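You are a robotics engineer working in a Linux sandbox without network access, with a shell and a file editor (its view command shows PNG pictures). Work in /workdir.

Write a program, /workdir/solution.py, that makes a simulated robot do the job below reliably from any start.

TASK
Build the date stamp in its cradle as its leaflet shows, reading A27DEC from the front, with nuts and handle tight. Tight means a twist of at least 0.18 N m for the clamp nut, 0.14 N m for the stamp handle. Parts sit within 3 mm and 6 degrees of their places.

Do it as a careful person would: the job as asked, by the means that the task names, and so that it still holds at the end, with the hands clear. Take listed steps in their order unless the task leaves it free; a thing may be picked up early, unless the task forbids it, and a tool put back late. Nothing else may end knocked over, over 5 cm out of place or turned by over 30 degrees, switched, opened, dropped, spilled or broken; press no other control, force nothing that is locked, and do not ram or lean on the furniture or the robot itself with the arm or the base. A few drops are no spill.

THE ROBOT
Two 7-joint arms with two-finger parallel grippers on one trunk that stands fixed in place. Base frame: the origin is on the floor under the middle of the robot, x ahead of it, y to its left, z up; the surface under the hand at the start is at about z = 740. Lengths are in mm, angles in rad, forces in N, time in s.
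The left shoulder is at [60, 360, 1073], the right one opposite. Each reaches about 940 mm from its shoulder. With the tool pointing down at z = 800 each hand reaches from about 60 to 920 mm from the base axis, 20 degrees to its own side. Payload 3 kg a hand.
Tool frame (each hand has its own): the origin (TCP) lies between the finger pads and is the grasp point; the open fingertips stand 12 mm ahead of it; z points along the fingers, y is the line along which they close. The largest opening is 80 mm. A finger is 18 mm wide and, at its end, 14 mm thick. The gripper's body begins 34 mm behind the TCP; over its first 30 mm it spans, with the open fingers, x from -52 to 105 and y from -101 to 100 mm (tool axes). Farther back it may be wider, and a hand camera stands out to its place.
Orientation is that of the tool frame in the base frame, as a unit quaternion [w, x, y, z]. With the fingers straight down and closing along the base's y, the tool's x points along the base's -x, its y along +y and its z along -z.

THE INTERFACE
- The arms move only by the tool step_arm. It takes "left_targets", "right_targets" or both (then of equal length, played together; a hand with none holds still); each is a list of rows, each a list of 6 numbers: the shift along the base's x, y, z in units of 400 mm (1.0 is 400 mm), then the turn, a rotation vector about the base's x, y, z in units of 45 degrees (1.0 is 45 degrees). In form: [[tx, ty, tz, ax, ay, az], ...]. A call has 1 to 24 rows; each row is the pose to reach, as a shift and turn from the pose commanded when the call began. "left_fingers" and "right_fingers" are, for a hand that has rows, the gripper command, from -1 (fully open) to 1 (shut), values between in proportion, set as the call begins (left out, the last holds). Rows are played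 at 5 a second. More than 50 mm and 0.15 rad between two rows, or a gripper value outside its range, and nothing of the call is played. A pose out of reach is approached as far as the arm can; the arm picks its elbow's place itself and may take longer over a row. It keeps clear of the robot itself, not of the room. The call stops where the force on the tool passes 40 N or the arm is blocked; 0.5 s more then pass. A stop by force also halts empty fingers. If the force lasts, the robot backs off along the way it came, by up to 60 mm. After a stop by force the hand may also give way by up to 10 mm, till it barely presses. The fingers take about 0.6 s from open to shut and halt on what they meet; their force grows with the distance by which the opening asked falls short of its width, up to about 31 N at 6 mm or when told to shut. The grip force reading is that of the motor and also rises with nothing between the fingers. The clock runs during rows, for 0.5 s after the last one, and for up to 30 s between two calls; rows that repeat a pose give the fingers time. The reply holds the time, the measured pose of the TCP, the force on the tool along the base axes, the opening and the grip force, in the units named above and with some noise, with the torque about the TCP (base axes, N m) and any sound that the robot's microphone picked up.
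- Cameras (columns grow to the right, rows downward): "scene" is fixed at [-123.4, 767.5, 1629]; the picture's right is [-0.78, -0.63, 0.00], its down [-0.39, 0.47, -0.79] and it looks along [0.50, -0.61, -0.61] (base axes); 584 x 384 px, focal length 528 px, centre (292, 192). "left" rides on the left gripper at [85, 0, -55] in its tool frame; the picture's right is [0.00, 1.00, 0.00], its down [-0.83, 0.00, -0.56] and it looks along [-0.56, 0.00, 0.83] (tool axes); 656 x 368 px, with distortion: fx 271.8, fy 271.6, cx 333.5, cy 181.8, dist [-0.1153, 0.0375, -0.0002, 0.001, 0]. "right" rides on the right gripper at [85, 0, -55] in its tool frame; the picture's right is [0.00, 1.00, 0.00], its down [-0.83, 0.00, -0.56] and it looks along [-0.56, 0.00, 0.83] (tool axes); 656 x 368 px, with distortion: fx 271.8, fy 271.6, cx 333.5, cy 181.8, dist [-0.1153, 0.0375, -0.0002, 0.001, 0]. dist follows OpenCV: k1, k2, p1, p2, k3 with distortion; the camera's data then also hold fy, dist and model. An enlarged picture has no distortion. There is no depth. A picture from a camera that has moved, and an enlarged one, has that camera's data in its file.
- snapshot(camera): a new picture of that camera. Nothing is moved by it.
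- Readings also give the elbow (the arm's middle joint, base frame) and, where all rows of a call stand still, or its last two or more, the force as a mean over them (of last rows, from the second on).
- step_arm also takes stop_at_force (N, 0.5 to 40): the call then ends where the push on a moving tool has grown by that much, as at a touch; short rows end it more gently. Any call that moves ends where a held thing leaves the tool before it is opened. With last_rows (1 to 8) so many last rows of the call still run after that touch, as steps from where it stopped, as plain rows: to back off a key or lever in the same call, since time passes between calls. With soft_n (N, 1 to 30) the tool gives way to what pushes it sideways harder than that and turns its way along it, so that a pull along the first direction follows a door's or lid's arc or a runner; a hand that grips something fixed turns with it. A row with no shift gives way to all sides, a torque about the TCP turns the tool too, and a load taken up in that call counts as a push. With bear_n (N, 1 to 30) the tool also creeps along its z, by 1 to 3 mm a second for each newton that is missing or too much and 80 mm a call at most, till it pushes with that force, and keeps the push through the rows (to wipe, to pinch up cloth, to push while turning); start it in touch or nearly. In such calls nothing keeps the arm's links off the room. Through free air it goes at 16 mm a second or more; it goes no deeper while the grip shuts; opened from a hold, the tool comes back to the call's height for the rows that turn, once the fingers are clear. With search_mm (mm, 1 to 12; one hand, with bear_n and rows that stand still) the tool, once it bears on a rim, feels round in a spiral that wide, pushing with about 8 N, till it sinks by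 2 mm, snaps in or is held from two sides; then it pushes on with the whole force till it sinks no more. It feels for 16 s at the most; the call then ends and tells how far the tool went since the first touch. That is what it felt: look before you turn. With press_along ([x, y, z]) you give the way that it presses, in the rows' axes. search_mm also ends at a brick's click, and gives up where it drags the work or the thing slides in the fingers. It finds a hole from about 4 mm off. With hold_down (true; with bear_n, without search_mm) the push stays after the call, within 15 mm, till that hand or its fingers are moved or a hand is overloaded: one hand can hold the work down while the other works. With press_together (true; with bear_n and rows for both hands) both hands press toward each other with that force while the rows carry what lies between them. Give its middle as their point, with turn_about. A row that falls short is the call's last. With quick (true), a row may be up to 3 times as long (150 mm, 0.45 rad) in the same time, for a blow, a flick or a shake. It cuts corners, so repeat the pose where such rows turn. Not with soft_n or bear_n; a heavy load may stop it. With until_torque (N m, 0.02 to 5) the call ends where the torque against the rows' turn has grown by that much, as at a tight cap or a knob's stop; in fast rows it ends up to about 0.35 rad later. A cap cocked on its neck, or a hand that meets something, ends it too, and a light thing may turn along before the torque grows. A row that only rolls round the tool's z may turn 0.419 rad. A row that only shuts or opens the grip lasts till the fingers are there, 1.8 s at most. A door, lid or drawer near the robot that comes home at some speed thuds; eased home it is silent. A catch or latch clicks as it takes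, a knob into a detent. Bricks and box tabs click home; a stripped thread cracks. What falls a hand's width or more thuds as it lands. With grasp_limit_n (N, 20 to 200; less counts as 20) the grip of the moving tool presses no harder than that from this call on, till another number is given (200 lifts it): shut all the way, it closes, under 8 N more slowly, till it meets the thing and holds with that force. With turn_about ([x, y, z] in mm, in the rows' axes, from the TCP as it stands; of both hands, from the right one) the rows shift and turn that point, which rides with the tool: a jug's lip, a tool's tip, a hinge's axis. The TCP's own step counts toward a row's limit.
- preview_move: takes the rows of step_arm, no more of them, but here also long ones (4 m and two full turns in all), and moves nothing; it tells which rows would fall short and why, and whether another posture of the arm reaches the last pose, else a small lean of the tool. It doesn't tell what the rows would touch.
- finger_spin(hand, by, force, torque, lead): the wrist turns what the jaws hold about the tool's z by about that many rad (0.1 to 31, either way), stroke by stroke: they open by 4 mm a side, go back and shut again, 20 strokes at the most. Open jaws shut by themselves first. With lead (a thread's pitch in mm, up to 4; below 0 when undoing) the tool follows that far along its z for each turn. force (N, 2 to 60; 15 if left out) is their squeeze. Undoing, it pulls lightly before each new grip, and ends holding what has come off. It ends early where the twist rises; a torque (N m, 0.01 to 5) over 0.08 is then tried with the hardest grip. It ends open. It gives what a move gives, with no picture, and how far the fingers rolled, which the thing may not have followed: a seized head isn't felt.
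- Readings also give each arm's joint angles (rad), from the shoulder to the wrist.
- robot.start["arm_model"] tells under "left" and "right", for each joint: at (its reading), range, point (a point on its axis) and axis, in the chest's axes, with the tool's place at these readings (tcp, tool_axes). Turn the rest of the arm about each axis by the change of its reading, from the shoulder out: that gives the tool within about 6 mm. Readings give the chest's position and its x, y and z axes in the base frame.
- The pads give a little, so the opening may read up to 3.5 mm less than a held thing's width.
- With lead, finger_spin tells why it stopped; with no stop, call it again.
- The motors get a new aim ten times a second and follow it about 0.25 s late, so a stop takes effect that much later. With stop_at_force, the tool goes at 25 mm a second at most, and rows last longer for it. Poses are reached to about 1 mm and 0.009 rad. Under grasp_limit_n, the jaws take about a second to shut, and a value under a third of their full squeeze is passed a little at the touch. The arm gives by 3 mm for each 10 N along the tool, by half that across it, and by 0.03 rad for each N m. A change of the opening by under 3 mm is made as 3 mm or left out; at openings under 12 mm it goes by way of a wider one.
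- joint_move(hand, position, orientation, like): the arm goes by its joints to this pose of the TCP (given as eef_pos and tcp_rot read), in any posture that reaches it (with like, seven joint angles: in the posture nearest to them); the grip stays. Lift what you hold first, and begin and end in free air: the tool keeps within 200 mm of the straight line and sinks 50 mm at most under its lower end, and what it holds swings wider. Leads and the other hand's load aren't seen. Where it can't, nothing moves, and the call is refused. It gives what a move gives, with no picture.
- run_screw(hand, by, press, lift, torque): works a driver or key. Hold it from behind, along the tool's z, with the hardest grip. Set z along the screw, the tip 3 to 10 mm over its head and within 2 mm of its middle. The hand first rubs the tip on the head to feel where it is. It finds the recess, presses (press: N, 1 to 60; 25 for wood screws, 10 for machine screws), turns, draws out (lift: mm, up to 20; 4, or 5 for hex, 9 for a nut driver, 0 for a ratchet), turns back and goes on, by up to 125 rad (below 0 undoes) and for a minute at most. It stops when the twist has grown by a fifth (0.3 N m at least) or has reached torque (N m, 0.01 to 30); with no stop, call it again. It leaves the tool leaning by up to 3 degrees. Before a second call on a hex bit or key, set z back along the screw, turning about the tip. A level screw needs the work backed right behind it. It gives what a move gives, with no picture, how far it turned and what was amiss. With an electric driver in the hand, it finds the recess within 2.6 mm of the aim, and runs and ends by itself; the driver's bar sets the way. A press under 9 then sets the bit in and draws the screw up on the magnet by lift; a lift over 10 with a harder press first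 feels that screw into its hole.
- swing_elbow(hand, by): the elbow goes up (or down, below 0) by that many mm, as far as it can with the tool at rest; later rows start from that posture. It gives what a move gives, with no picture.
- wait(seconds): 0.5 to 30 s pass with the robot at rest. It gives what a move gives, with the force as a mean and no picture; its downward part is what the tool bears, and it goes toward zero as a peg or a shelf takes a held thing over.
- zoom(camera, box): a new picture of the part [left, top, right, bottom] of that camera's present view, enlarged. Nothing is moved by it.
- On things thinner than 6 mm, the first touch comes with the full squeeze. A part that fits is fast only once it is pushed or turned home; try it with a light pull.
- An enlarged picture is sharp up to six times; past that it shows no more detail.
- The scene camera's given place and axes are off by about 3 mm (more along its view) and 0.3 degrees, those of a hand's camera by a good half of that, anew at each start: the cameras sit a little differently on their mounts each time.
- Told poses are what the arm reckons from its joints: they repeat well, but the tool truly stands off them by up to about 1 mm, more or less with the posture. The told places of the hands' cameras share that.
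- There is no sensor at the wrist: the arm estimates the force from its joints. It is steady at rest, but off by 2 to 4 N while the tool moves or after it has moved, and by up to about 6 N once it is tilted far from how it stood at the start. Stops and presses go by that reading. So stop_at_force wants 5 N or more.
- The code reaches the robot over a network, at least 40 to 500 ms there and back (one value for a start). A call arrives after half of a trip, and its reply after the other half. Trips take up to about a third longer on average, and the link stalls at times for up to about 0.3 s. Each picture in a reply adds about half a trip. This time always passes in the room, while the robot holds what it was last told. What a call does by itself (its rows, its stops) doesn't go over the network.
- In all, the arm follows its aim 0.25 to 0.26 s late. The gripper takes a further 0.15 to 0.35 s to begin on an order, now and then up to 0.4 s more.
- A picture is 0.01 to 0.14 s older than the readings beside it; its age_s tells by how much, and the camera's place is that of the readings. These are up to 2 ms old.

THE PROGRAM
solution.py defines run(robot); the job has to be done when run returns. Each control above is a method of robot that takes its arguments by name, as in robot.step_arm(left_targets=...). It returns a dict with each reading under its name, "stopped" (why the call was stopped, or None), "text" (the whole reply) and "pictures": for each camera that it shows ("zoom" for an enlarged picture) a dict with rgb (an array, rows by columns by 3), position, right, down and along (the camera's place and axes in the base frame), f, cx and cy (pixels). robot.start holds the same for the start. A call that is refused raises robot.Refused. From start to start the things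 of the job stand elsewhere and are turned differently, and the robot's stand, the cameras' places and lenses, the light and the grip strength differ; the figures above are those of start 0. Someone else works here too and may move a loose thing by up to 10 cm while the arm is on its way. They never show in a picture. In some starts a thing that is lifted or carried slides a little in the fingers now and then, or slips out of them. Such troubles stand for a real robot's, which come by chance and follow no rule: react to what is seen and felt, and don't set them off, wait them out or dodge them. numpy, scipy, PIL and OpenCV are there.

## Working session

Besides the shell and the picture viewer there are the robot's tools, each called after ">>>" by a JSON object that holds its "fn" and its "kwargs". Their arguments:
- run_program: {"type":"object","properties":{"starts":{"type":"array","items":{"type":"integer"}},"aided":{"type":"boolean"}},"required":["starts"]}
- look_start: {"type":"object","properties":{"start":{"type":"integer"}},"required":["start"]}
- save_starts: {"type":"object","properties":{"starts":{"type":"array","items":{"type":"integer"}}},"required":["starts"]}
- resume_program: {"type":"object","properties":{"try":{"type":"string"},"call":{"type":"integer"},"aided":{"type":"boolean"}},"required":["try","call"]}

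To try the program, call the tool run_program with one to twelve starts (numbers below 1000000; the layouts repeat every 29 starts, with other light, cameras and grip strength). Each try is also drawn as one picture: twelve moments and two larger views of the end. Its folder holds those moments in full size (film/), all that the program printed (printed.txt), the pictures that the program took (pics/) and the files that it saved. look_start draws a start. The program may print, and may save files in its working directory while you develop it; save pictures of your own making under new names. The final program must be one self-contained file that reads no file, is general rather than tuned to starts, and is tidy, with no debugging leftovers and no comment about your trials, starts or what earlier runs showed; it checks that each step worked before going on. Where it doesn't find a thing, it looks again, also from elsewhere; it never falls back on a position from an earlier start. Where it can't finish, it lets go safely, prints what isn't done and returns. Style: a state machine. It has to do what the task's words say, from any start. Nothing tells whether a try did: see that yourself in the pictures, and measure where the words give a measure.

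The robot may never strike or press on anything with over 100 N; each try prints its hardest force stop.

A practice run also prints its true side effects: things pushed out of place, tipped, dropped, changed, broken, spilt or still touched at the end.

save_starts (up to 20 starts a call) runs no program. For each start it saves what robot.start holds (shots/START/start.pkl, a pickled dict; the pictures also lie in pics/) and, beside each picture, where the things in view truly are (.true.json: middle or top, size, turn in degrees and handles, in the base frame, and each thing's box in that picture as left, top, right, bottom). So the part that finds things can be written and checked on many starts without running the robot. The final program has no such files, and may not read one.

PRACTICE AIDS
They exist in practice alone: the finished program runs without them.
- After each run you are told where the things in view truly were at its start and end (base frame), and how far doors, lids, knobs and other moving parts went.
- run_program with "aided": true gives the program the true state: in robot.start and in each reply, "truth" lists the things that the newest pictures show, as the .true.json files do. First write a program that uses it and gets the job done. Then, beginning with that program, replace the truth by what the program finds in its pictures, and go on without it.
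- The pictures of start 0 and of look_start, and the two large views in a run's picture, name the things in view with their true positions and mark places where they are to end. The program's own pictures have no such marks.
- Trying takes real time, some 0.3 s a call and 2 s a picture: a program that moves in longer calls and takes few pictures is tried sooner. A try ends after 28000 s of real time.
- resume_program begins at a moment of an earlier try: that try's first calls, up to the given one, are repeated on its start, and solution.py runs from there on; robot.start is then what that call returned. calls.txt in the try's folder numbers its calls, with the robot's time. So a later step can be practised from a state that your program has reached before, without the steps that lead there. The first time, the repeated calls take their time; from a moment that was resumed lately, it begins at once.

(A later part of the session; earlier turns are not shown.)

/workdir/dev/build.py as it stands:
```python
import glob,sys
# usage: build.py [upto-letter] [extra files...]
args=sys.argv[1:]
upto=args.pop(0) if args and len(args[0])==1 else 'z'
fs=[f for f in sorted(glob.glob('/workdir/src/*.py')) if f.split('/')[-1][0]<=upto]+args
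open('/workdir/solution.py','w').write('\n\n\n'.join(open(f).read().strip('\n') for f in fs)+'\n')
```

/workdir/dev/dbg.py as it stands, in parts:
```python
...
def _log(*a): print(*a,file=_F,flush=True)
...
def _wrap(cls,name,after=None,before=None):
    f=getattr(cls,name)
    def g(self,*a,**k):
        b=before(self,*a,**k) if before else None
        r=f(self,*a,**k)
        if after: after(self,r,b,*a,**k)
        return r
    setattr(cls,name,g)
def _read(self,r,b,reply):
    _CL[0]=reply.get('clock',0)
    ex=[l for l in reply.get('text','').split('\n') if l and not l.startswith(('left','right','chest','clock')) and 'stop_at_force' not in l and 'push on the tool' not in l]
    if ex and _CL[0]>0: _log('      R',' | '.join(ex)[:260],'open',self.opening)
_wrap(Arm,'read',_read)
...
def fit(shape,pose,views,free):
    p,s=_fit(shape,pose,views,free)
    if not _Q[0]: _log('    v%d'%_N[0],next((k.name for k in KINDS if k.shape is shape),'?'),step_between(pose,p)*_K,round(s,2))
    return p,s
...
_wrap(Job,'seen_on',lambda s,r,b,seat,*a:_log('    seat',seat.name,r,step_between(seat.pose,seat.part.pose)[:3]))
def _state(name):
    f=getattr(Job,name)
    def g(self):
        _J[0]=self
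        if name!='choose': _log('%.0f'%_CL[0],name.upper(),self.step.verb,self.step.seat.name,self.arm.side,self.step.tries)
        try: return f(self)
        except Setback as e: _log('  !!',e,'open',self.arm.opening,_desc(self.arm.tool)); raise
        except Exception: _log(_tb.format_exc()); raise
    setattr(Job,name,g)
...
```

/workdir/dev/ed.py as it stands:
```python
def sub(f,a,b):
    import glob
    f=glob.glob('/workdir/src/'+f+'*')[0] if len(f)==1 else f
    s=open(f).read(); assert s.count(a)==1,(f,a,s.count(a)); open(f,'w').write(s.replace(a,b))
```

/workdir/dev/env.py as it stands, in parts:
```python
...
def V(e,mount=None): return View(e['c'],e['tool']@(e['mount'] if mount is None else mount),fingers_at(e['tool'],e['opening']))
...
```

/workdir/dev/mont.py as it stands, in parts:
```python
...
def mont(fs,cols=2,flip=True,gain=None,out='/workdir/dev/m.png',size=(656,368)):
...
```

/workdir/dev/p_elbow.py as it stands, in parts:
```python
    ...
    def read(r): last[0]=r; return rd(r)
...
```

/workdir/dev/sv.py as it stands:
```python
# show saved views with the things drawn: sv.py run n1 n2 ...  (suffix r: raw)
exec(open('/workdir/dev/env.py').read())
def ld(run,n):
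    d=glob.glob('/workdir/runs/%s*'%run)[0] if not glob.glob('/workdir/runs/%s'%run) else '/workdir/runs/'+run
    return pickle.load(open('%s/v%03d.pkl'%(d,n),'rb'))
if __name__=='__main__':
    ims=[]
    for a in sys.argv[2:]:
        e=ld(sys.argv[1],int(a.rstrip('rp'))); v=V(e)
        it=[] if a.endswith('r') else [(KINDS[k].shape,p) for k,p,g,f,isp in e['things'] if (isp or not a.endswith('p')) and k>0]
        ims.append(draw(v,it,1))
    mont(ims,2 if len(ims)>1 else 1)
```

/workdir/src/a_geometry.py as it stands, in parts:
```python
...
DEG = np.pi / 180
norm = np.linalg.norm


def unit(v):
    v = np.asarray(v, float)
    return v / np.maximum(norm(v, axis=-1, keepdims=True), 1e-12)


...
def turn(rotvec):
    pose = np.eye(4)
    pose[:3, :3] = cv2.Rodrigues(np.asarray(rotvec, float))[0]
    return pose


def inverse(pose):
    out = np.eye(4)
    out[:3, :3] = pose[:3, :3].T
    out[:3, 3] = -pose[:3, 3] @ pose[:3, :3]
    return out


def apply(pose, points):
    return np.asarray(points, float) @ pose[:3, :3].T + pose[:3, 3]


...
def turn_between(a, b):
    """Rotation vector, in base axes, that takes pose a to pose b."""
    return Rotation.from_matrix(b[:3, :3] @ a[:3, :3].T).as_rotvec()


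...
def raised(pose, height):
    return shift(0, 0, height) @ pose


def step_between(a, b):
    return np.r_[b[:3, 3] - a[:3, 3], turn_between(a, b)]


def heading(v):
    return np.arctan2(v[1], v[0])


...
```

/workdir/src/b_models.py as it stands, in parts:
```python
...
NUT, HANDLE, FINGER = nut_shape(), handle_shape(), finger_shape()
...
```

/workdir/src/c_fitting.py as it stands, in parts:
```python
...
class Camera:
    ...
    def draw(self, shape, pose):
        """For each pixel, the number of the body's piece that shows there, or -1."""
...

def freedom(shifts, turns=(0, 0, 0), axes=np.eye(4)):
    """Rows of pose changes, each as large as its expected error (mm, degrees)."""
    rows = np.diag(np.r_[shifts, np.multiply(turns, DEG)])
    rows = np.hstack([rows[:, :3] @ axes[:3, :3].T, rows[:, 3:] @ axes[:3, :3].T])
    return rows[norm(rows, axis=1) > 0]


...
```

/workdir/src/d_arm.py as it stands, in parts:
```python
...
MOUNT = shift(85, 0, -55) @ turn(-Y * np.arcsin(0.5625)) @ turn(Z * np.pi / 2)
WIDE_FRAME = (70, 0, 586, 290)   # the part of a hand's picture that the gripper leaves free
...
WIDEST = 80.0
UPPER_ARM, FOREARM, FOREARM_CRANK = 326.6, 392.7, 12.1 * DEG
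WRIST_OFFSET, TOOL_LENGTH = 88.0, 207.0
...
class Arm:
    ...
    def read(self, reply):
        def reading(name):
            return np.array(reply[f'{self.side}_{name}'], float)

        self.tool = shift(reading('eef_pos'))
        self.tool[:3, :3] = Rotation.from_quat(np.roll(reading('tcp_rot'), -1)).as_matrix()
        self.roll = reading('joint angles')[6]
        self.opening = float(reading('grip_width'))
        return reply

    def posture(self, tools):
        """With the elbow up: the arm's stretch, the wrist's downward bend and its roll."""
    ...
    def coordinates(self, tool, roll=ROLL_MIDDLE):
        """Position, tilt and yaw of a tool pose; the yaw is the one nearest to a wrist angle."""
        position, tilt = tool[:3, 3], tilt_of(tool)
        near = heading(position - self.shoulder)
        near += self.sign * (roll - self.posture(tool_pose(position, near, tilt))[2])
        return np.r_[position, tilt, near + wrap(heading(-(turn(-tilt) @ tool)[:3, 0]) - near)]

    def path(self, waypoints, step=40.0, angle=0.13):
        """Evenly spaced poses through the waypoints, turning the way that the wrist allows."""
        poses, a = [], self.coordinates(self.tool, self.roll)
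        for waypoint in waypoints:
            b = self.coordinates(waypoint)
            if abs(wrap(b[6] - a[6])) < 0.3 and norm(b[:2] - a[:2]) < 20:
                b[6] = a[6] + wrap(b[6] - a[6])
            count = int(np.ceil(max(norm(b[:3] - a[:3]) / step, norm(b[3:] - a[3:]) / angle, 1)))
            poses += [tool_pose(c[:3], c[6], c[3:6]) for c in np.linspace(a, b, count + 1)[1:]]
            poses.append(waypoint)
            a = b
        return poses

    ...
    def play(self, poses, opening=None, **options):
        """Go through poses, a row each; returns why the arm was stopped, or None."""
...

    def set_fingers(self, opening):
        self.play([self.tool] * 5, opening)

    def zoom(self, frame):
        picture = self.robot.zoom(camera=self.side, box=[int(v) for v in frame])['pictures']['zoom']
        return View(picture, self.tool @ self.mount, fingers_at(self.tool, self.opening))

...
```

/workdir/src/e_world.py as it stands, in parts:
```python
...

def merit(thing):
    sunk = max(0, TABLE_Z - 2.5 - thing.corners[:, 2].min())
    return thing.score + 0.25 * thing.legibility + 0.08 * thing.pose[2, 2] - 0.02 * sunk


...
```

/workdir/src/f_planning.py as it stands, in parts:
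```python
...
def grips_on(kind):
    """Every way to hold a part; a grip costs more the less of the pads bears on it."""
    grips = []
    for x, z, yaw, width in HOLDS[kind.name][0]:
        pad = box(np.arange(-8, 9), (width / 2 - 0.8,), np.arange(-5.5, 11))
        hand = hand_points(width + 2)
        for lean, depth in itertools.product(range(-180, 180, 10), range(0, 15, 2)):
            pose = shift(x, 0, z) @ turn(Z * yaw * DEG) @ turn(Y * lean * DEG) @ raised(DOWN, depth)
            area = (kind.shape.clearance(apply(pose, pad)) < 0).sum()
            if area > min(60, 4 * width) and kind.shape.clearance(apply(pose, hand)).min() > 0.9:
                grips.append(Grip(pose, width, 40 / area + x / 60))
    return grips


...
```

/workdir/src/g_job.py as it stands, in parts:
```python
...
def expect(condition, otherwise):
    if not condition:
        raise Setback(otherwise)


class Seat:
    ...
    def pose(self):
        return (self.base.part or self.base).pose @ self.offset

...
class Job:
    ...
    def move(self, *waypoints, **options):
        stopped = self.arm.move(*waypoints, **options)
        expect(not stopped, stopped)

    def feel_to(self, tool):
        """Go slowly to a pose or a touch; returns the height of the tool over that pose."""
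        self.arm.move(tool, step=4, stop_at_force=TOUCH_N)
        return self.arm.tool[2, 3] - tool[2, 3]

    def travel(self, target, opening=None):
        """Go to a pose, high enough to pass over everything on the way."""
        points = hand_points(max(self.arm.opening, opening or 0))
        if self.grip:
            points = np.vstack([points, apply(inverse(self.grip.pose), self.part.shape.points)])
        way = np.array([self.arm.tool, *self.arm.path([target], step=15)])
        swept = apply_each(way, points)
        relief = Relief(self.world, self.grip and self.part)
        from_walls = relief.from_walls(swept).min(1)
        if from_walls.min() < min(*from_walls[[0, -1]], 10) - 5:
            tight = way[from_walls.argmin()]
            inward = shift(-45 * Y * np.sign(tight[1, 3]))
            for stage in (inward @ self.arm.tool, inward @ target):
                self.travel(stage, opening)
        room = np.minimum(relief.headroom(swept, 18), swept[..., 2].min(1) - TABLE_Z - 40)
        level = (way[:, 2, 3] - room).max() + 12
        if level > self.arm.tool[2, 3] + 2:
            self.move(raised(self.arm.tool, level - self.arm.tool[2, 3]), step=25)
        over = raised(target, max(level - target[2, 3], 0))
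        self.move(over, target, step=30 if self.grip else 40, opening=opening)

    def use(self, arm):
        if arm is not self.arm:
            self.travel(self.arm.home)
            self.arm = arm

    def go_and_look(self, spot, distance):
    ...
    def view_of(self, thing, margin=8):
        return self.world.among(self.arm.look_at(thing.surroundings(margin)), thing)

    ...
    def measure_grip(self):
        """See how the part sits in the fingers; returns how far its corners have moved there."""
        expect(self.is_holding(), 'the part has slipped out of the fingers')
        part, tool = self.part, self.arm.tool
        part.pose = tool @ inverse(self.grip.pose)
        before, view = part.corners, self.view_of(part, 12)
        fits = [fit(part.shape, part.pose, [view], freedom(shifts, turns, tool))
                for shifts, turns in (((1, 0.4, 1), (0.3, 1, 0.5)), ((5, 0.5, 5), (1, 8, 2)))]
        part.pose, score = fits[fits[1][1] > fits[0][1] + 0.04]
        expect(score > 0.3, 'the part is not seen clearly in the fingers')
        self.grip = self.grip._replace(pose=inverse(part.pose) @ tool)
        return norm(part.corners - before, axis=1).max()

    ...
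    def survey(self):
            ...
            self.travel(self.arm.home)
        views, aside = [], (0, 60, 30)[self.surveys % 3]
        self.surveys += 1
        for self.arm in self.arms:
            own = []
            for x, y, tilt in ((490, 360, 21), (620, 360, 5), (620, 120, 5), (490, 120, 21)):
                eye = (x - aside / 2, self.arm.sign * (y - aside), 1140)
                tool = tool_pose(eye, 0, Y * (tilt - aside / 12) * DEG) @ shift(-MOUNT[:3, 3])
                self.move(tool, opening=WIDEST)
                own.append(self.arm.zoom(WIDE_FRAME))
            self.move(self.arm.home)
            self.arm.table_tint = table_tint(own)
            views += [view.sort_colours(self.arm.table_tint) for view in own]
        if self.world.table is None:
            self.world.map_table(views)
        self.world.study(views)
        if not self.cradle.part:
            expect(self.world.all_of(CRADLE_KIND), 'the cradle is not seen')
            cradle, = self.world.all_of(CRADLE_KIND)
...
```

>>> {"fn": "resume_program", "kwargs": {"try": "021_start1", "call": 177}}

```text
start 1: the program ran to its end; ended at 427 s after 11 calls; force stops 0; side effects: none; picture: runs/022_start1/film.png
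truly, at the start (base frame, mm): type frame middle [583.0, -244.0, 762.0], turned -130.0 degrees; letter a type middle [658.0, 429.0, 756.0], turned -33.0 degrees; figure two type middle [538.0, 186.0, 756.0], turned -124.0 degrees; figure seven type middle [625.0, 1.0, 756.0], turned 83.0 degrees; letter d type middle [652.0, 353.0, 756.0], turned 137.0 degrees; letter e type middle [852.0, 220.0, 756.0], turned 152.0 degrees; letter c type middle [586.0, 351.0, 756.0], turned -54.0 degrees; clear cover middle [752.0, -46.0, 760.0], turned 12.0 degrees; clamp nut middle [818.0, -144.0, 749.0], turned 37.0 degrees; clamp nut middle [787.0, -227.0, 749.0], turned -159.0 degrees; stamp handle middle [785.0, -337.0, 776.0], turned -106.0 degrees; figure three type middle [620.0, 260.0, 762.0], turned -90.0 degrees; figure four type middle [620.0, 220.0, 762.0], turned -90.0 degrees; figure holder middle [620.0, 240.0, 749.0], turned -90.0 degrees; cover rest middle [700.0, -295.0, 746.0], turned -90.0 degrees; letter b type middle [740.0, 280.0, 762.0], turned -90.0 degrees
truly, at the end (base frame, mm): type frame middle [735.0, -25.0, 782.0], turned -90.0 degrees; letter a type middle [736.0, 24.0, 772.0], turned -90.0 degrees; figure two type middle [736.0, 5.0, 772.0], turned -90.0 degrees; figure seven type middle [736.0, -15.0, 772.0], turned -89.0 degrees; letter d type middle [652.0, 353.0, 756.0], turned 137.0 degrees; letter e type middle [852.0, 220.0, 756.0], turned 152.0 degrees; letter c type middle [586.0, 351.0, 756.0], turned -54.0 degrees; clear cover middle [690.0, -484.0, 748.0], turned -45.0 degrees; clamp nut middle [587.0, -88.0, 749.0], turned -75.0 degrees; clamp nut middle [787.0, -227.0, 749.0], turned -159.0 degrees; stamp handle middle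 [785.0, -337.0, 776.0], turned -106.0 degrees; figure three type middle [620.0, 260.0, 762.0], turned -90.0 degrees; figure four type middle [620.0, 220.0, 762.0], turned -90.0 degrees; figure holder middle [620.0, 240.0, 749.0], turned -90.0 degrees
['stopped', 'text', 'clock', 'left_eef_pos', 'left_tcp_rot', 'left_ft_force', 'left_wrist_torque', 'left_grip_width', 'left_grasp_force', 'left_joint angles', 'left_elbow', 'right_eef_pos', 'right_tcp_rot', 'right_ft_force', 'right_wrist_torque', 'right_grip_width', 'right_grasp_force', 'right_joint angles', 'right_elbow', "right joints allow a turn about the tool's z of", 'chest position', 'chest axes', 'pictures', 'arm_model']
begin 393.4 [736.4 -14.3 845.7] [ 0.72  0.99 -0.38  1.18  0.36  1.04 -1.27] [310.0, -181.0, 1182.8] None
[ 0.47 -0.83 -0.42  2.66 -0.32  1.28  0.27] [-86.9, 471.0, 1343.0]
up 395.0 [736.5 -14.6 945.7] [ 0.74  0.87 -0.43  1.15  0.34  1.2  -1.26] [296.0, -190.0, 1220.9] None
half 398.7 [ 550.  -149.2  999. ] [ 1.28  0.07 -0.88  2.21  0.06  0.89  0.36] [142.1, -307.9, 1385.0] None
swing 399.8 [ 550.  -149.1  999. ] [ 1.28  0.07 -0.88  2.21  0.06  0.89  0.36] [142.1, -307.9, 1385.0] None
yaw 402.9 [ 549.6 -150.6 1000.1] [ 1.17  0.06 -0.78  2.21  0.05  0.89 -0.83] [143.1, -312.0, 1384.9] None
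out 405.4 [729.7   0.5 950.5] [ 0.85  0.91 -0.6   1.13  0.49  1.24 -0.92] [286.1, -171.1, 1214.0] None
yaw 410.3 [731.   -0.8 950. ] [ 1.    1.02 -0.9   1.12  0.76  1.31  1.39] [274.0, -145.0, 1194.0] None
half 413.3 [ 549.7 -150.1  999.9] [ 1.67  0.14 -1.29  2.21  0.17  0.9   0.28] [132.0, -285.8, 1382.9] None
jm 417.0 [ 549.8 -150.2  999.8] [0.26 0.04 0.14 2.22 0.   0.89 0.41] [148.0, -324.0, 1386.0] None
home 419.7 [ 380.1 -369.8 1100.7] [ 0.08 -0.76 -0.1   2.67 -0.07  1.23  0.04] [-97.9, -380.8, 1357.9] None
out 423.5 [729.5   0.1 949. ] [ 0.39  0.82  0.17  1.15 -0.12  1.18  2.05] [321.0, -239.2, 1227.9] None
jm 427.3 [ 379.5 -370.7 1100. ] [-0.01 -0.76 -0.02  2.68 -0.01  1.22 -0.02] [-98.1, -360.0, 1358.9] None
```

```bash
cd /workdir && f=runs/021_start3/trace.txt; grep -n '!!' $f | cut -c1-190 | head -6; n=$(grep -n 'passed\|40 N' $f | head -1 | cut -d: -f1); sed -n "$((n-12)),$((n+6))p" $f | cut -c1-250; grep -h "rolled" runs/021_start[13]/trace.txt | sed 's/hardest.*far: 11//' | cut -c1-150
```

```text
445:  !! the nut cannot be taken as it lies open 80.2 [ 639.2 -183.2  849.4 -179.9  179.8]
452:  !! the nut cannot be taken as it lies open 80.2 [ 629.7 -177.3  851.7  -60.1  179.7]
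459:  !! the nut cannot be taken as it lies open 80.2 [ 625.4 -157.   849.1   -0.2  164.9]
466:  !! the nut cannot be taken as it lies open 80.2 [ 635.6 -200.9  850.7 -120.7  164.9]
474:  !! the nut cannot be taken as it lies open 79.4 [ 614.5 -170.9  849.8   89.1  164.8]
481:  !! the nut cannot be taken as it lies open 79.4 [ 620.3 -163.7  850.6 -178.9  164.6]
    feel [ 0.23  0.57  4.81 -0.26 -0.11 -0.19]
211 VERIFY fit type A right 1.0
    v38 frame [ 0.13  0.22  0.01 -0.   -0.   -0.19] 0.68
    v39 type [-0.02 -0.21  0.43  0.02  0.1  -0.05] 0.86
    seat type A True [0. 0. 0.]
211 INSPECT fit type 2 right 0.5
    v41 locate True type 2 [811.3 103.3 740.   68.7   0. ] 0.83
    plan ('left', 16, 'lean', np.float64(20.0), '[ 0.    2.05 25.64]', 'tilts', [20, 20], '[ 541. -141.  740.    0.    0.]', False) 2s
221 PICK fit type 2 left 0.5
    v42 type [ 0.21 -0.5   0.02  0.    0.    0.07] 0.85
    feel [-0.51 -0.12 -0.3  -0.18  0.23 -0.1 ]
    feel [-0.01 -0.02  0.3   0.16 -0.55 -0.13]
      R stops so far: 1, the hardest at 40 N | stopped in row 2 (left hand): the force on the tool passed its limit at 40 N (the readings are from after the stop); the commanded pose is now the measured one open 16.0
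      R stops so far: 1, the hardest at 40 N open 16.0
    v43 type [-1.5   0.71 -1.46 -0.26 -0.7  -0.03] 0.71
    v43 type [-4.09  1.65 -0.74  0.74  1.18 -0.06] 0.88
233 CARRY fit type 2 left 0.5
    plan ('left', 16, 'lean', np.float64(21.4), '[ 0.08 -1.73 26.4 ]', 'tilts', [20, 21], '[ 541. -141.  740.  -45.    0.]', False) 3s
      R stops so far: 1, the hardest at 40 N open 16.0
      R  | fingers rolled: 18.5 | strokes: 7 open 39.4
      R  | fingers rolled: 15.516 | strokes: 7 open 39.7
      R  | fingers rolled: 19.199 | strokes: 7 open 41.6
      R  | fingers rolled: 15.446 | strokes: 6 open 40.6
      R  | fingers rolled: 4.084 | strokes: 4 | stopped: the twist at the wrist rose to the torque asked for open 41.9
      R  | fingers rolled: 2.758 | strokes: 4 | stopped: the twist at the wrist rose to the torque asked for open 40.6
      R stops so far: 1, the hardest at 40 N | fingers rolled: 20.071 | strokes: 7 open 39.5
      R stops so far: 1, the hardest at 40 N | fingers rolled: 16.947 | strokes: 7 open 40.7
      R stops so far: 1, the hardest at 40 N | fingers rolled: 19.199 | strokes: 7 open 41.4
      R stops so far: 1, the hardest at 40 N | fingers rolled: 16.336 | strokes: 6 open 40.7
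      R stops so far: 1, the hardest at 40 N | fingers rolled: 1.117 | strokes: 3 | stopped: the twist at the wrist rose to the torque asked for open 
      R stops so far: 1, the hardest at 40 N | fingers rolled: 1.204 | strokes: 3 | stopped: the twist at the wrist rose to the torque asked for open 
```

```bash
cd /workdir && awk '$2>220 && $2<234' runs/021_start3/calls.txt | tr '\n' ';'
cat > dev/p1.py <<'E'
np.set_printoptions(suppress=True,precision=2,linewidth=200)
def run(robot):
    def show(r): print(r['clock'],r['left_eef_pos'],r['left_ft_force'],r['left_wrist_torque'],r['left_grip_width'],r['left_joint angles'],r['stopped'])
    show(robot.start)
    robot.snapshot(camera='left')
    robot.zoom(camera='scene',box=[60,80,260,212])
    show(robot.step_arm(left_targets=[[0]*6]*2))
    show(robot.step_arm(left_targets=[[0]*6],left_fingers=1))
    show(robot.step_arm(left_targets=[[0]*6]*2))
    robot.snapshot(camera='left')
E
python3 dev/build.py a dev/p1.py; python3 dev/sv.py 021_start3 40r 42 43r 43p
```

```text
106 220.6 s step_arm;107 220.7 s zoom;108 220.9 s zoom;109 225.8 s step_arm;110 225.8 s zoom;111 228.8 s step_arm;112 230.3 s step_arm;113 231.6 s step_arm;114 233.2 s step_arm;115 233.3 s zoom;
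```

View /workdir/dev/m.png

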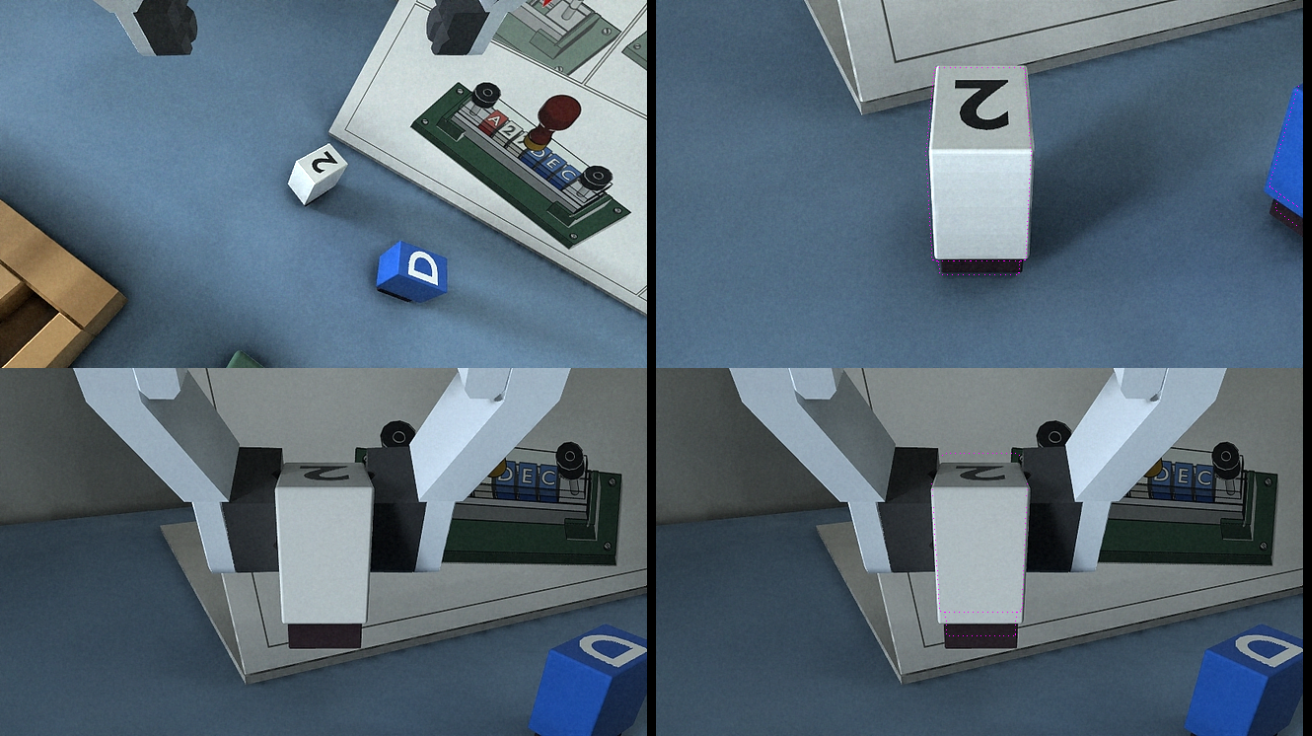

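>>> {"fn": "resume_program", "kwargs": {"try": "021_start3", "call": 112}}

```text
start 3: the program ran to its end; ended at 234 s after 6 calls; force stops 0; side effects: stamp type is still touched; picture: runs/023_start3/film.png
truly, at the start (base frame, mm): type frame middle [539.0, -62.0, 762.0], turned 110.0 degrees; letter a type middle [745.0, 242.0, 756.0], turned 106.0 degrees; figure two type middle [811.0, 103.0, 756.0], turned 69.0 degrees; figure seven type middle [625.0, 347.0, 756.0], turned 70.0 degrees; letter d type middle [792.0, 38.0, 756.0], turned 14.0 degrees; letter e type middle [792.0, -38.0, 756.0], turned -155.0 degrees; letter c type middle [502.0, 81.0, 756.0], turned 91.0 degrees; clear cover middle [598.0, -301.0, 757.0], turned -139.0 degrees; clamp nut middle [733.0, -174.0, 749.0], turned 169.0 degrees; clamp nut middle [632.0, -182.0, 749.0], turned -79.0 degrees; stamp handle middle [677.0, -446.0, 755.0], turned 49.0 degrees; figure four type middle [570.0, 220.0, 762.0], turned -90.0 degrees; figure three type middle [570.0, 260.0, 762.0], turned -90.0 degrees; figure holder middle [570.0, 240.0, 749.0], turned -90.0 degrees; letter holder middle [690.0, 240.0, 749.0], turned -90.0 degrees; letter b type middle [690.0, 280.0, 762.0], turned -90.0 degrees
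truly, at the end (base frame, mm): type frame middle [685.0, -25.0, 782.0], turned 90.0 degrees; letter a type middle [685.0, 24.0, 772.0], turned -90.0 degrees; figure two type middle [811.0, 103.0, 756.0], turned 69.0 degrees; figure seven type middle [625.0, 347.0, 756.0], turned 70.0 degrees; letter d type middle [792.0, 38.0, 756.0], turned 14.0 degrees; letter e type middle [579.0, 67.0, 756.0], turned -45.0 degrees; letter c type middle [502.0, 81.0, 756.0], turned 91.0 degrees; clear cover middle [598.0, -301.0, 757.0], turned -139.0 degrees; clamp nut middle [733.0, -174.0, 749.0], turned 169.0 degrees; clamp nut middle [632.0, -182.0, 749.0], turned -79.0 degrees; stamp handle middle [677.0, -446.0, 755.0], turned 49.0 degrees; letter holder middle [690.0, 240.0, 749.0], turned -90.0 degrees; letter b type middle [690.0, 280.0, 762.0], turned -90.0 degrees; date stamp leaflet middle [959.0, -93.0, 873.0], turned -88.0 degrees; figure four type middle [570.0, 220.0, 762.0], turned -90.0 degrees; figure holder middle [570.0, 240.0, 749.0], turned -90.0 degrees
230.3 [809.5, 103.5, 765.9] [1.1, 1.1, 1.6] [-0.26, 0.18, -0.17] 25.8 [0.387, 1.065, -0.07, 1.328, 0.155, 0.398, -0.143] None
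231.6 [809.5, 103.5, 765.9] [1.2, 1.0, 1.5] [-0.25, 0.18, -0.17] 25.8 [0.387, 1.065, -0.07, 1.328, 0.155, 0.398, -0.143] None
233.0 [809.5, 103.6, 765.8] [1.2, 1.1, 1.5] [-0.25, 0.17, -0.17] 16.0 [0.387, 1.065, -0.07, 1.328, 0.155, 0.398, -0.143] None
234.0 [809.5, 103.5, 765.8] [1.2, 1.1, 1.4] [-0.26, 0.18, -0.17] 16.0 [0.387, 1.065, -0.07, 1.328, 0.155, 0.398, -0.143] None
```

```bash
cd /workdir && cat > /tmp/e.py <<'E'
exec(open('dev/ed.py').read())
sub('a','''def inverse(pose):
    out = np.eye(4)
    out[:3, :3] = pose[:3, :3].T
    out[:3, 3] = -pose[:3, 3] @ pose[:3, :3]
    return out


''','')
sub('a',"norm = np.linalg.norm\n","norm, inverse = np.linalg.norm, np.linalg.inv\n")
sub('c','''def freedom(shifts, turns=(0, 0, 0), axes=np.eye(4)):
    """Rows of pose changes, each as large as its expected error (mm, degrees)."""
    rows = np.diag(np.r_[shifts, np.multiply(turns, DEG)])
    rows = np.hstack([rows[:, :3] @ axes[:3, :3].T, rows[:, 3:] @ axes[:3, :3].T])
''','''def freedom(shifts, turns=(0, 0, 0), axes=np.eye(4), lever=(0, 0, 0)):
    """Rows of pose changes, each as large as its expected error (mm, degrees).

    lever leads from the point that the body turns about to the body's origin.
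    """
    rows = np.diag(np.r_[shifts, np.multiply(turns, DEG)])
    rows = np.hstack([rows[:, :3] @ axes[:3, :3].T, rows[:, 3:] @ axes[:3, :3].T])
    rows[:, :3] += np.cross(rows[:, 3:], lever)
''')
sub('d',"        self.roll = reading('joint angles')[6]\n","        self.joints = reading('joint angles')\n")
sub('d',"self.coordinates(self.tool, self.roll)","self.coordinates(self.tool, self.joints[6])")
sub('d','''    def set_fingers(self, opening):
        self.play([self.tool] * 5, opening)
''','''    def is_folded(self, tool):
        """Whether a tool pose is so near that the upper arm leans back over the shoulder."""
        return norm(apply(tool, -TOOL_LENGTH * Z) - self.shoulder - UPPER_ARM * Z) < 500

    def swing_to(self, tool):
        """Go by the joints, to the posture that has the elbow straight up and so off the walls."""
        like = self.joints * [0, 1, 0, 1, 0, 1, 0]
        like[[0, 6]] = -self.sign * heading(tool[:3, 3] - self.shoulder), self.posture(tool)[2]
        orientation = np.roll(Rotation.from_matrix(tool[:3, :3]).as_quat(), 1)
        return self.read(self.robot.joint_move(
            hand=self.side, position=tool[:3, 3].tolist(), orientation=orientation.tolist(),
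            like=like.tolist()))['stopped']

    def set_fingers(self, opening):
        self.play([self.tool] * 5, opening, grasp_limit_n=100)
''')
sub('g','''        level = (way[:, 2, 3] - room).max() + 12
        if level > self.arm.tool[2, 3] + 2:
            self.move(raised(self.arm.tool, level - self.arm.tool[2, 3]), step=25)
        over = raised(target, max(level - target[2, 3], 0))
        self.move(''','''        level = (way[:, 2, 3] - room).max() + 12
        folded = self.arm.is_folded(at_least(target, level))
        twisted = abs(self.arm.joints[2]) > 0.6
        if folded or twisted:
            level += 50
        if level > self.arm.tool[2, 3] + 2:
            self.move(at_least(self.arm.tool, level), step=25)
        over = at_least(target, level)
        if folded or twisted:
            self.swing_to(over if folded else self.arm.tool)
        self.move(''')
sub('g','''    def feel_to(self''','''    def swing_to(self, tool):
        stopped = self.arm.swing_to(tool)
        expect(not stopped, stopped)

    def feel_to(self''')
sub('a','''def step_between(''','''def at_least(pose, level):
    return raised(pose, max(level - pose[2, 3], 0))


def step_between(''')
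sub('g','''                self.move(tool, opening=WIDEST)
                own.append(self.arm.zoom(WIDE_FRAME))
            self.move(self.arm.home)''','''                self.move(tool, opening=WIDEST)
                own.append(self.arm.zoom(WIDE_FRAME))
            self.swing_to(self.arm.home)''')
sub('g','''        fits = [fit(part.shape, part.pose, [view], freedom(shifts, turns, tool))
                for shifts, turns in (((1, 0.4, 1), (0.3, 1, 0.5)), ((5, 0.5, 5), (1, 8, 2)))]
        part.pose, score = fits[fits[1][1] > fits[0][1] + 0.04]
''','''        lever = part.pose[:3, 3] - tool[:3, 3]
        fits = [fit(part.shape, part.pose, [view], freedom(shifts, turns, tool, lever))
                for shifts, turns in (((1, 0.4, 1), (0.3, 1, 0.5)), ((5, 0.5, 5), (1, 8, 2)))]
        part.pose, score = fits[fits[1][1] > fits[0][1] + 0.04]
''')
sub('dev/dbg.py',"""    if ex and _CL""","""    ex=[l for l in ex if not l.startswith(('stops so far','hardest press')) and 'as much as was asked' not in l]
    el=reply.get(self.side+'_elbow'); gf=reply.get(self.side+'_grasp_force'); self.gf=gf
    if abs(el[1])>425: _log('      ELBOW',self.side,el,self.joints,self.tool[:3,3])
    if ex and _CL""")
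sub('dev/dbg.py',"def _state(","_wrap(Arm,'swing_to',lambda s,r,b,T:_log('    swing',s.side,T[:3,3].round(),b[:3],s.joints[:3]),lambda s,T:s.joints)\n_wrap(Arm,'set_fingers',lambda s,r,b,o:o==0 and _log('    shut',s.opening,s.gf))\ndef _state(")
E
python3 /tmp/e.py; cat > /tmp/t.py <<'E'
__name__='x'
exec(open('/workdir/dev/sv.py').read())
ims=[]
for n in (125,126,132,133):
    e=ld('021_start0',n); v=V(e); T=e['tool']
    p=[p for k,p,g,f,i in e['things'] if i][0]
    out=[]
    for a in (0,-15,15,-30,30):
        s0=T@turn(Y*a*DEG)@inverse(T)@p
        q,s=fit(HANDLE,s0,[v],freedom((5,.5,5),(1,8,2),T,s0[:3,3]-T[:3,3]))
        d=inverse(T)@q@inverse(p)@T
        print(n,a,step_between(np.eye(4),d)*K,round(s,2)); out.append((s,q))
    ims.append(draw(v,[(HANDLE,max(out,key=lambda o:o[0])[1])],1))
mont(ims)
E
python3 /tmp/t.py
```

```text
125 0 [ 0.22 -0.03 -0.5  -0.01 -0.07 -0.06] 0.75
125 -15 [ 1.54 -0.1  -2.29 -0.08 -9.79 -0.17] 0.62
125 15 [ 1.41 -0.08  0.14  0.   13.74 -0.15] 0.73
125 -30 [  2.33  -0.1   -3.22   0.1  -14.93  -0.15] 0.48
125 30 [ 2.75 -0.02 -0.    0.2  20.16 -0.48] 0.52
126 0 [ 1.16 -0.05 -3.44 -0.02  0.59 -0.05] 0.58
126 -15 [ 1.38 -0.1  -4.86  0.06 -9.65 -0.21] 0.51
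126 15 [ 2.18 -0.1  -2.93 -0.06 12.   -0.06] 0.55
126 -30 [ -2.11  -0.05  -5.46   0.01 -20.53  -0.5 ] 0.32
126 30 [-0.49 -0.01 -1.67  0.18 26.11  1.29] 0.72
132 0 [-0.5   0.    0.52 -0.09 -0.76  0.41] 0.64
132 -15 [ 1.81 -0.1  -2.5  -0.09 -3.5   0.52] 0.61
132 15 [-1.35  0.    0.8  -0.14  2.67  0.3 ] 0.6
132 -30 [  3.65  -0.06  -0.58   0.27 -30.94  -0.32] 0.34
132 30 [-4.7   0.18  5.73  0.18 11.36  0.36] 0.43
133 0 [ 0.13  0.05 -0.28 -0.03 -0.26  0.13] 0.58
133 -15 [ 2.67  0.   -3.1  -0.1  -4.02  0.21] 0.52
133 15 [-1.87  0.07  2.47  0.05  2.49  0.28] 0.54
133 -30 [  4.97  -0.08  -1.33  -0.12 -25.82   0.41] 0.31
133 30 [-3.55  0.31  2.47 -0.11 20.36  0.97] 0.34
```

View /workdir/dev/m.png

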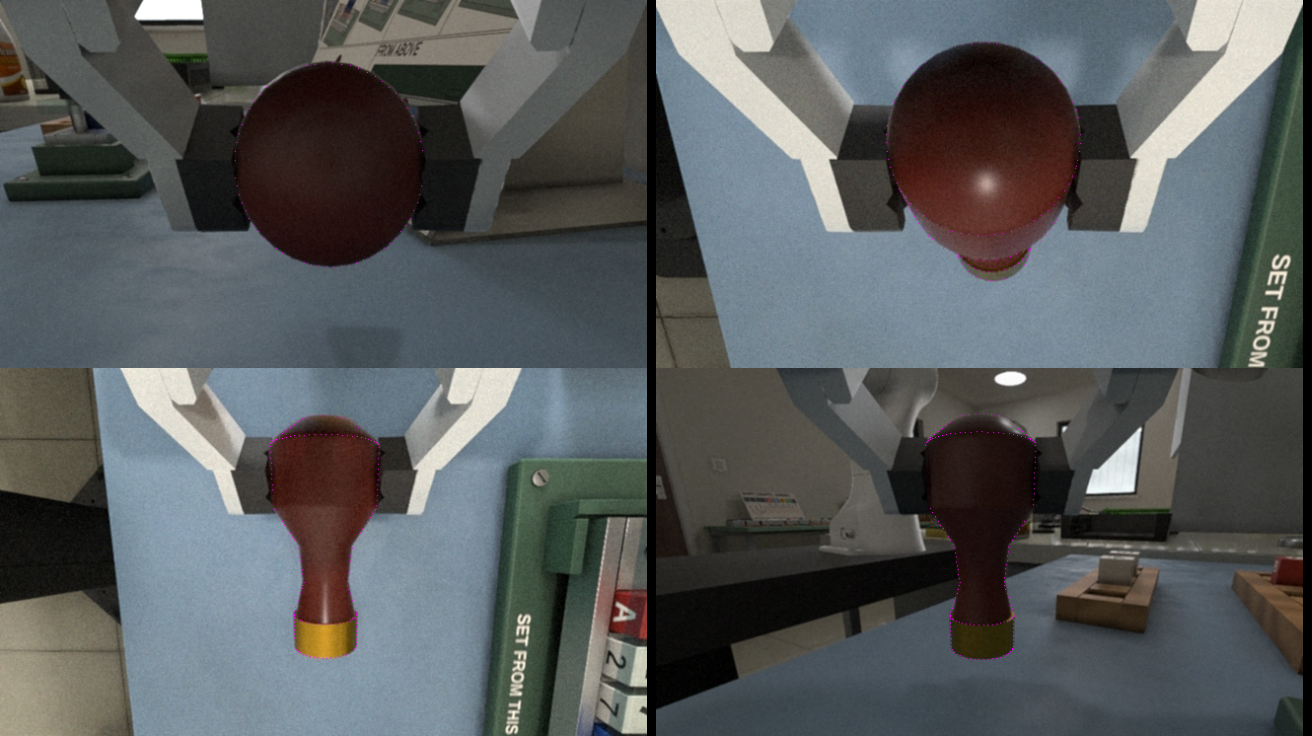

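```bash
cd /workdir && cat > /tmp/e.py <<'E'
exec(open('dev/ed.py').read())
s=open('src/g_job.py').read()
a=s.index("        before, view = part.corners"); b=s.index("        expect(score > 0.3, 'the part is not seen clearly in")
s=s[:a]+'''        before = part.corners
        part.pose, score = fit_held(part, tool, self.view_of(part, 12))
'''+s[b:]
open('src/g_job.py','w').write(s)
sub('e','''def merit(''','''def fit_held(thing, tool, view):
    """Pose and support of a thing in the fingers; it has slid only if that fits clearly better."""
    found = []
    for angle, play in ((0, 1), (0, 5), (-14, 5), (14, 5), (-28, 5), (28, 5)):
        start = tool @ turn(Y * angle * DEG) @ inverse(tool) @ thing.pose
        free = freedom((play, 0.4, play), np.multiply(play, (0.2, 1.5, 0.4)), tool,
                       start[:3, 3] - tool[:3, 3])
        pose, score = fit(thing.shape, start, [view], free)
        doubt = 0.01 * play + 0.1 * norm(turn_between(thing.pose, pose))
        found.append((score - doubt, pose, score))
    return max(found, key=lambda one: one[0])[1:]


def merit(''')
sub('f','''                grips.append(Grip(pose, width, 40 / area + x / 60))''','''                end_on = kind is HANDLE_KIND and pose[2, :3] @ unit(MOUNT[:3, 3]) > np.cos(22 * DEG)
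                grips.append(Grip(pose, width, 40 / area + x / 60 + 0.5 * end_on))''')
sub('f','''a grip costs more the less of the pads bears on it."""''','''it costs more the less the pads bear or the camera sees."""''')
E
python3 /tmp/e.py; python3 dev/build.py dev/dbg.py
cat > dev/ev.sh <<'E'
#!/bin/bash
# notable events of runs
for d in /workdir/runs/$1*; do echo "== $(basename $d) $(tail -1 $d/trace.txt | cut -c1-60)"; grep -n -E '!!|ELBOW|  R |False|Error|SURVEY|SEARCH' $d/trace.txt | grep -v "rolled\|SURVEY fit type frame right 0" | cut -c1-${3:-150} | head -${2:-12}; done
E
chmod +x dev/ev.sh
```

```text
(no output)
```

>>> {"fn": "run_program", "kwargs": {"starts": [1,2,8]}}

```text
start 1: the program ran to its end; ended at 1941 s after 672 calls; force stops 0; side effects: none; picture: runs/024_start1/film.png
truly, at the start (base frame, mm): type frame middle [583.0, -244.0, 762.0], turned -130.0 degrees; letter a type middle [658.0, 429.0, 756.0], turned -33.0 degrees; figure two type middle [538.0, 186.0, 756.0], turned -124.0 degrees; figure seven type middle [625.0, 1.0, 756.0], turned 83.0 degrees; letter d type middle [652.0, 353.0, 756.0], turned 137.0 degrees; letter e type middle [852.0, 220.0, 756.0], turned 152.0 degrees; letter c type middle [586.0, 351.0, 756.0], turned -54.0 degrees; clear cover middle [752.0, -46.0, 760.0], turned 12.0 degrees; clamp nut middle [818.0, -144.0, 749.0], turned 37.0 degrees; clamp nut middle [787.0, -227.0, 749.0], turned -159.0 degrees; stamp handle middle [785.0, -337.0, 776.0], turned -106.0 degrees; figure three type middle [620.0, 260.0, 762.0], turned -90.0 degrees; figure four type middle [620.0, 220.0, 762.0], turned -90.0 degrees; figure holder middle [620.0, 240.0, 749.0], turned -90.0 degrees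; cover rest middle [700.0, -295.0, 746.0], turned -90.0 degrees; letter b type middle [740.0, 280.0, 762.0], turned -90.0 degrees
truly, at the end (base frame, mm): type frame middle [735.0, -25.0, 782.0], turned -90.0 degrees; letter a type middle [734.0, 23.0, 772.0], turned -90.0 degrees; figure two type middle [735.0, 4.0, 772.0], turned -90.0 degrees; figure seven type middle [735.0, -16.0, 772.0], turned -89.0 degrees; letter d type middle [735.0, -35.0, 772.0], turned -89.0 degrees; letter e type middle [735.0, -55.0, 772.0], turned -90.0 degrees; letter c type middle [735.0, -74.0, 772.0], turned -90.0 degrees; clear cover middle [734.0, -26.0, 796.0], turned 90.0 degrees; clamp nut middle [735.0, 48.0, 805.0], turned -93.0 degrees; clamp nut middle [735.0, -98.0, 805.0], turned -46.0 degrees; stamp handle middle [734.0, -26.0, 833.0], turned -139.0 degrees; figure three type middle [620.0, 260.0, 762.0], turned -90.0 degrees; figure four type middle [620.0, 220.0, 762.0], turned -90.0 degrees; figure holder middle [620.0, 240.0, 749.0], turned -90.0 degrees
fit the type E: stopped in row 12 (left hand): the held thing left the tool; the commanded pose is now the measured one
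fit the clear cover: the cover cannot be taken as it lies
fit the stamp handle: the stamp handle does not sit as it should
fit the stamp handle: stopped in row 11 (right hand): the arm was blocked (forearm on something outside); the commanded pose is now the measured one
tighten the stamp handle: it is tight before it is down
tighten the stamp handle: it is tight before it is down
tighten the stamp handle: it is tight before it is down
The stamp is built.

start 2: the program ran to its end; ended at 1660 s after 467 calls; force stops 0; side effects: none; picture: runs/024_start2/film.png
truly, at the start (base frame, mm): type frame middle [503.0, -392.0, 762.0], turned 76.0 degrees; letter a type middle [523.0, 61.0, 756.0], turned -104.0 degrees; figure two type middle [461.0, 315.0, 756.0], turned 53.0 degrees; figure seven type middle [762.0, 277.0, 756.0], turned -77.0 degrees; letter d type middle [540.0, 128.0, 756.0], turned 77.0 degrees; letter e type middle [732.0, 86.0, 756.0], turned 64.0 degrees; letter c type middle [540.0, -90.0, 756.0], turned -58.0 degrees; clear cover middle [463.0, -197.0, 748.0], turned 69.0 degrees; clamp nut middle [757.0, -186.0, 749.0], turned 160.0 degrees; clamp nut middle [671.0, -189.0, 749.0], turned -74.0 degrees; stamp handle middle [734.0, -361.0, 755.0], turned -19.0 degrees; letter holder middle [640.0, 240.0, 749.0], turned -90.0 degrees; letter b type middle [640.0, 280.0, 762.0], turned -90.0 degrees; figure four type middle [520.0, 220.0, 762.0], turned -90.0 degrees; figure three type middle [520.0, 260.0, 762.0], turned -90.0 degrees; figure holder middle [520.0, 240.0, 749.0], turned -90.0 degrees
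truly, at the end (base frame, mm): type frame middle [635.0, -25.0, 782.0], turned 90.0 degrees; letter a type middle [635.0, 24.0, 772.0], turned -89.0 degrees; figure two type middle [635.0, 4.0, 772.0], turned -90.0 degrees; figure seven type middle [635.0, -15.0, 772.0], turned -90.0 degrees; letter d type middle [635.0, -35.0, 772.0], turned -90.0 degrees; letter e type middle [635.0, -54.0, 772.0], turned -90.0 degrees; letter c type middle [636.0, -73.0, 772.0], turned -90.0 degrees; clear cover middle [635.0, -25.0, 796.0], turned 90.0 degrees; clamp nut middle [635.0, 48.0, 805.0], turned 21.0 degrees; clamp nut middle [635.0, -98.0, 805.0], turned -91.0 degrees; stamp handle middle [635.0, -25.0, 832.0], turned 59.0 degrees; figure three type middle [520.0, 260.0, 762.0], turned -90.0 degrees; figure four type middle [520.0, 220.0, 762.0], turned -90.0 degrees; figure holder middle [520.0, 240.0, 749.0], turned -90.0 degrees; cover rest middle [600.0, -295.0, 746.0], turned -90.0 degrees; letter b type middle [640.0, 280.0, 762.0], turned -90.0 degrees
Not done: run down the stamp handle, tighten the stamp handle.

start 8: the program ran to its end; ended at 1517 s after 479 calls; force stops 0; side effects: none; picture: runs/024_start8/film.png
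truly, at the start (base frame, mm): type frame middle [862.0, -148.0, 762.0], turned 87.0 degrees; letter a type middle [687.0, 337.0, 756.0], turned -67.0 degrees; figure two type middle [623.0, 130.0, 756.0], turned -121.0 degrees; figure seven type middle [857.0, 188.0, 756.0], turned 66.0 degrees; letter d type middle [557.0, 269.0, 756.0], turned 53.0 degrees; letter e type middle [633.0, 470.0, 756.0], turned -31.0 degrees; letter c type middle [800.0, 172.0, 756.0], turned 156.0 degrees; clear cover middle [615.0, -134.0, 748.0], turned -170.0 degrees; clamp nut middle [799.0, -110.0, 749.0], turned -112.0 degrees; clamp nut middle [795.0, -235.0, 749.0], turned -64.0 degrees; stamp handle middle [780.0, -317.0, 755.0], turned 157.0 degrees; figure four type middle [620.0, 270.0, 762.0], turned -90.0 degrees; figure three type middle [620.0, 310.0, 762.0], turned -90.0 degrees; figure holder middle [620.0, 290.0, 749.0], turned -90.0 degrees; letter b type middle [740.0, 330.0, 762.0], turned -90.0 degrees; letter holder middle [740.0, 290.0, 749.0], turned -90.0 degrees
truly, at the end (base frame, mm): type frame middle [735.0, 25.0, 782.0], turned 90.0 degrees; letter a type middle [735.0, 74.0, 772.0], turned -90.0 degrees; figure two type middle [735.0, 54.0, 772.0], turned -90.0 degrees; figure seven type middle [735.0, 35.0, 772.0], turned -90.0 degrees; letter d type middle [735.0, 15.0, 772.0], turned -90.0 degrees; letter e type middle [735.0, -4.0, 772.0], turned -90.0 degrees; letter c type middle [734.0, -24.0, 772.0], turned -90.0 degrees; clear cover middle [735.0, 24.0, 798.0], turned 89.0 degrees; clamp nut middle [735.0, -48.0, 805.0], turned 34.0 degrees; clamp nut middle [735.0, 98.0, 809.0], turned 82.0 degrees; stamp handle middle [780.0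, -317.0, 755.0], turned 157.0 degrees; figure three type middle [620.0, 310.0, 762.0], turned -90.0 degrees; figure four type middle [620.0, 270.0, 762.0], turned -90.0 degrees; figure holder middle [620.0, 290.0, 749.0], turned -90.0 degrees
fit the type frame: the part is not seen clearly in the fingers
fit the type frame: the part is not seen clearly in the fingers
fit the type frame: stopped in row 5 (right hand): the held thing left the tool; the commanded pose is now the measured one
fit the type frame: the fingers met something
fit the right clamp nut: the nut is not as it was last seen
Not done: run down the left clamp nut, tighten the left clamp nut, tighten the right clamp nut, fit the stamp handle, run down the stamp handle, tighten the stamp handle.
```

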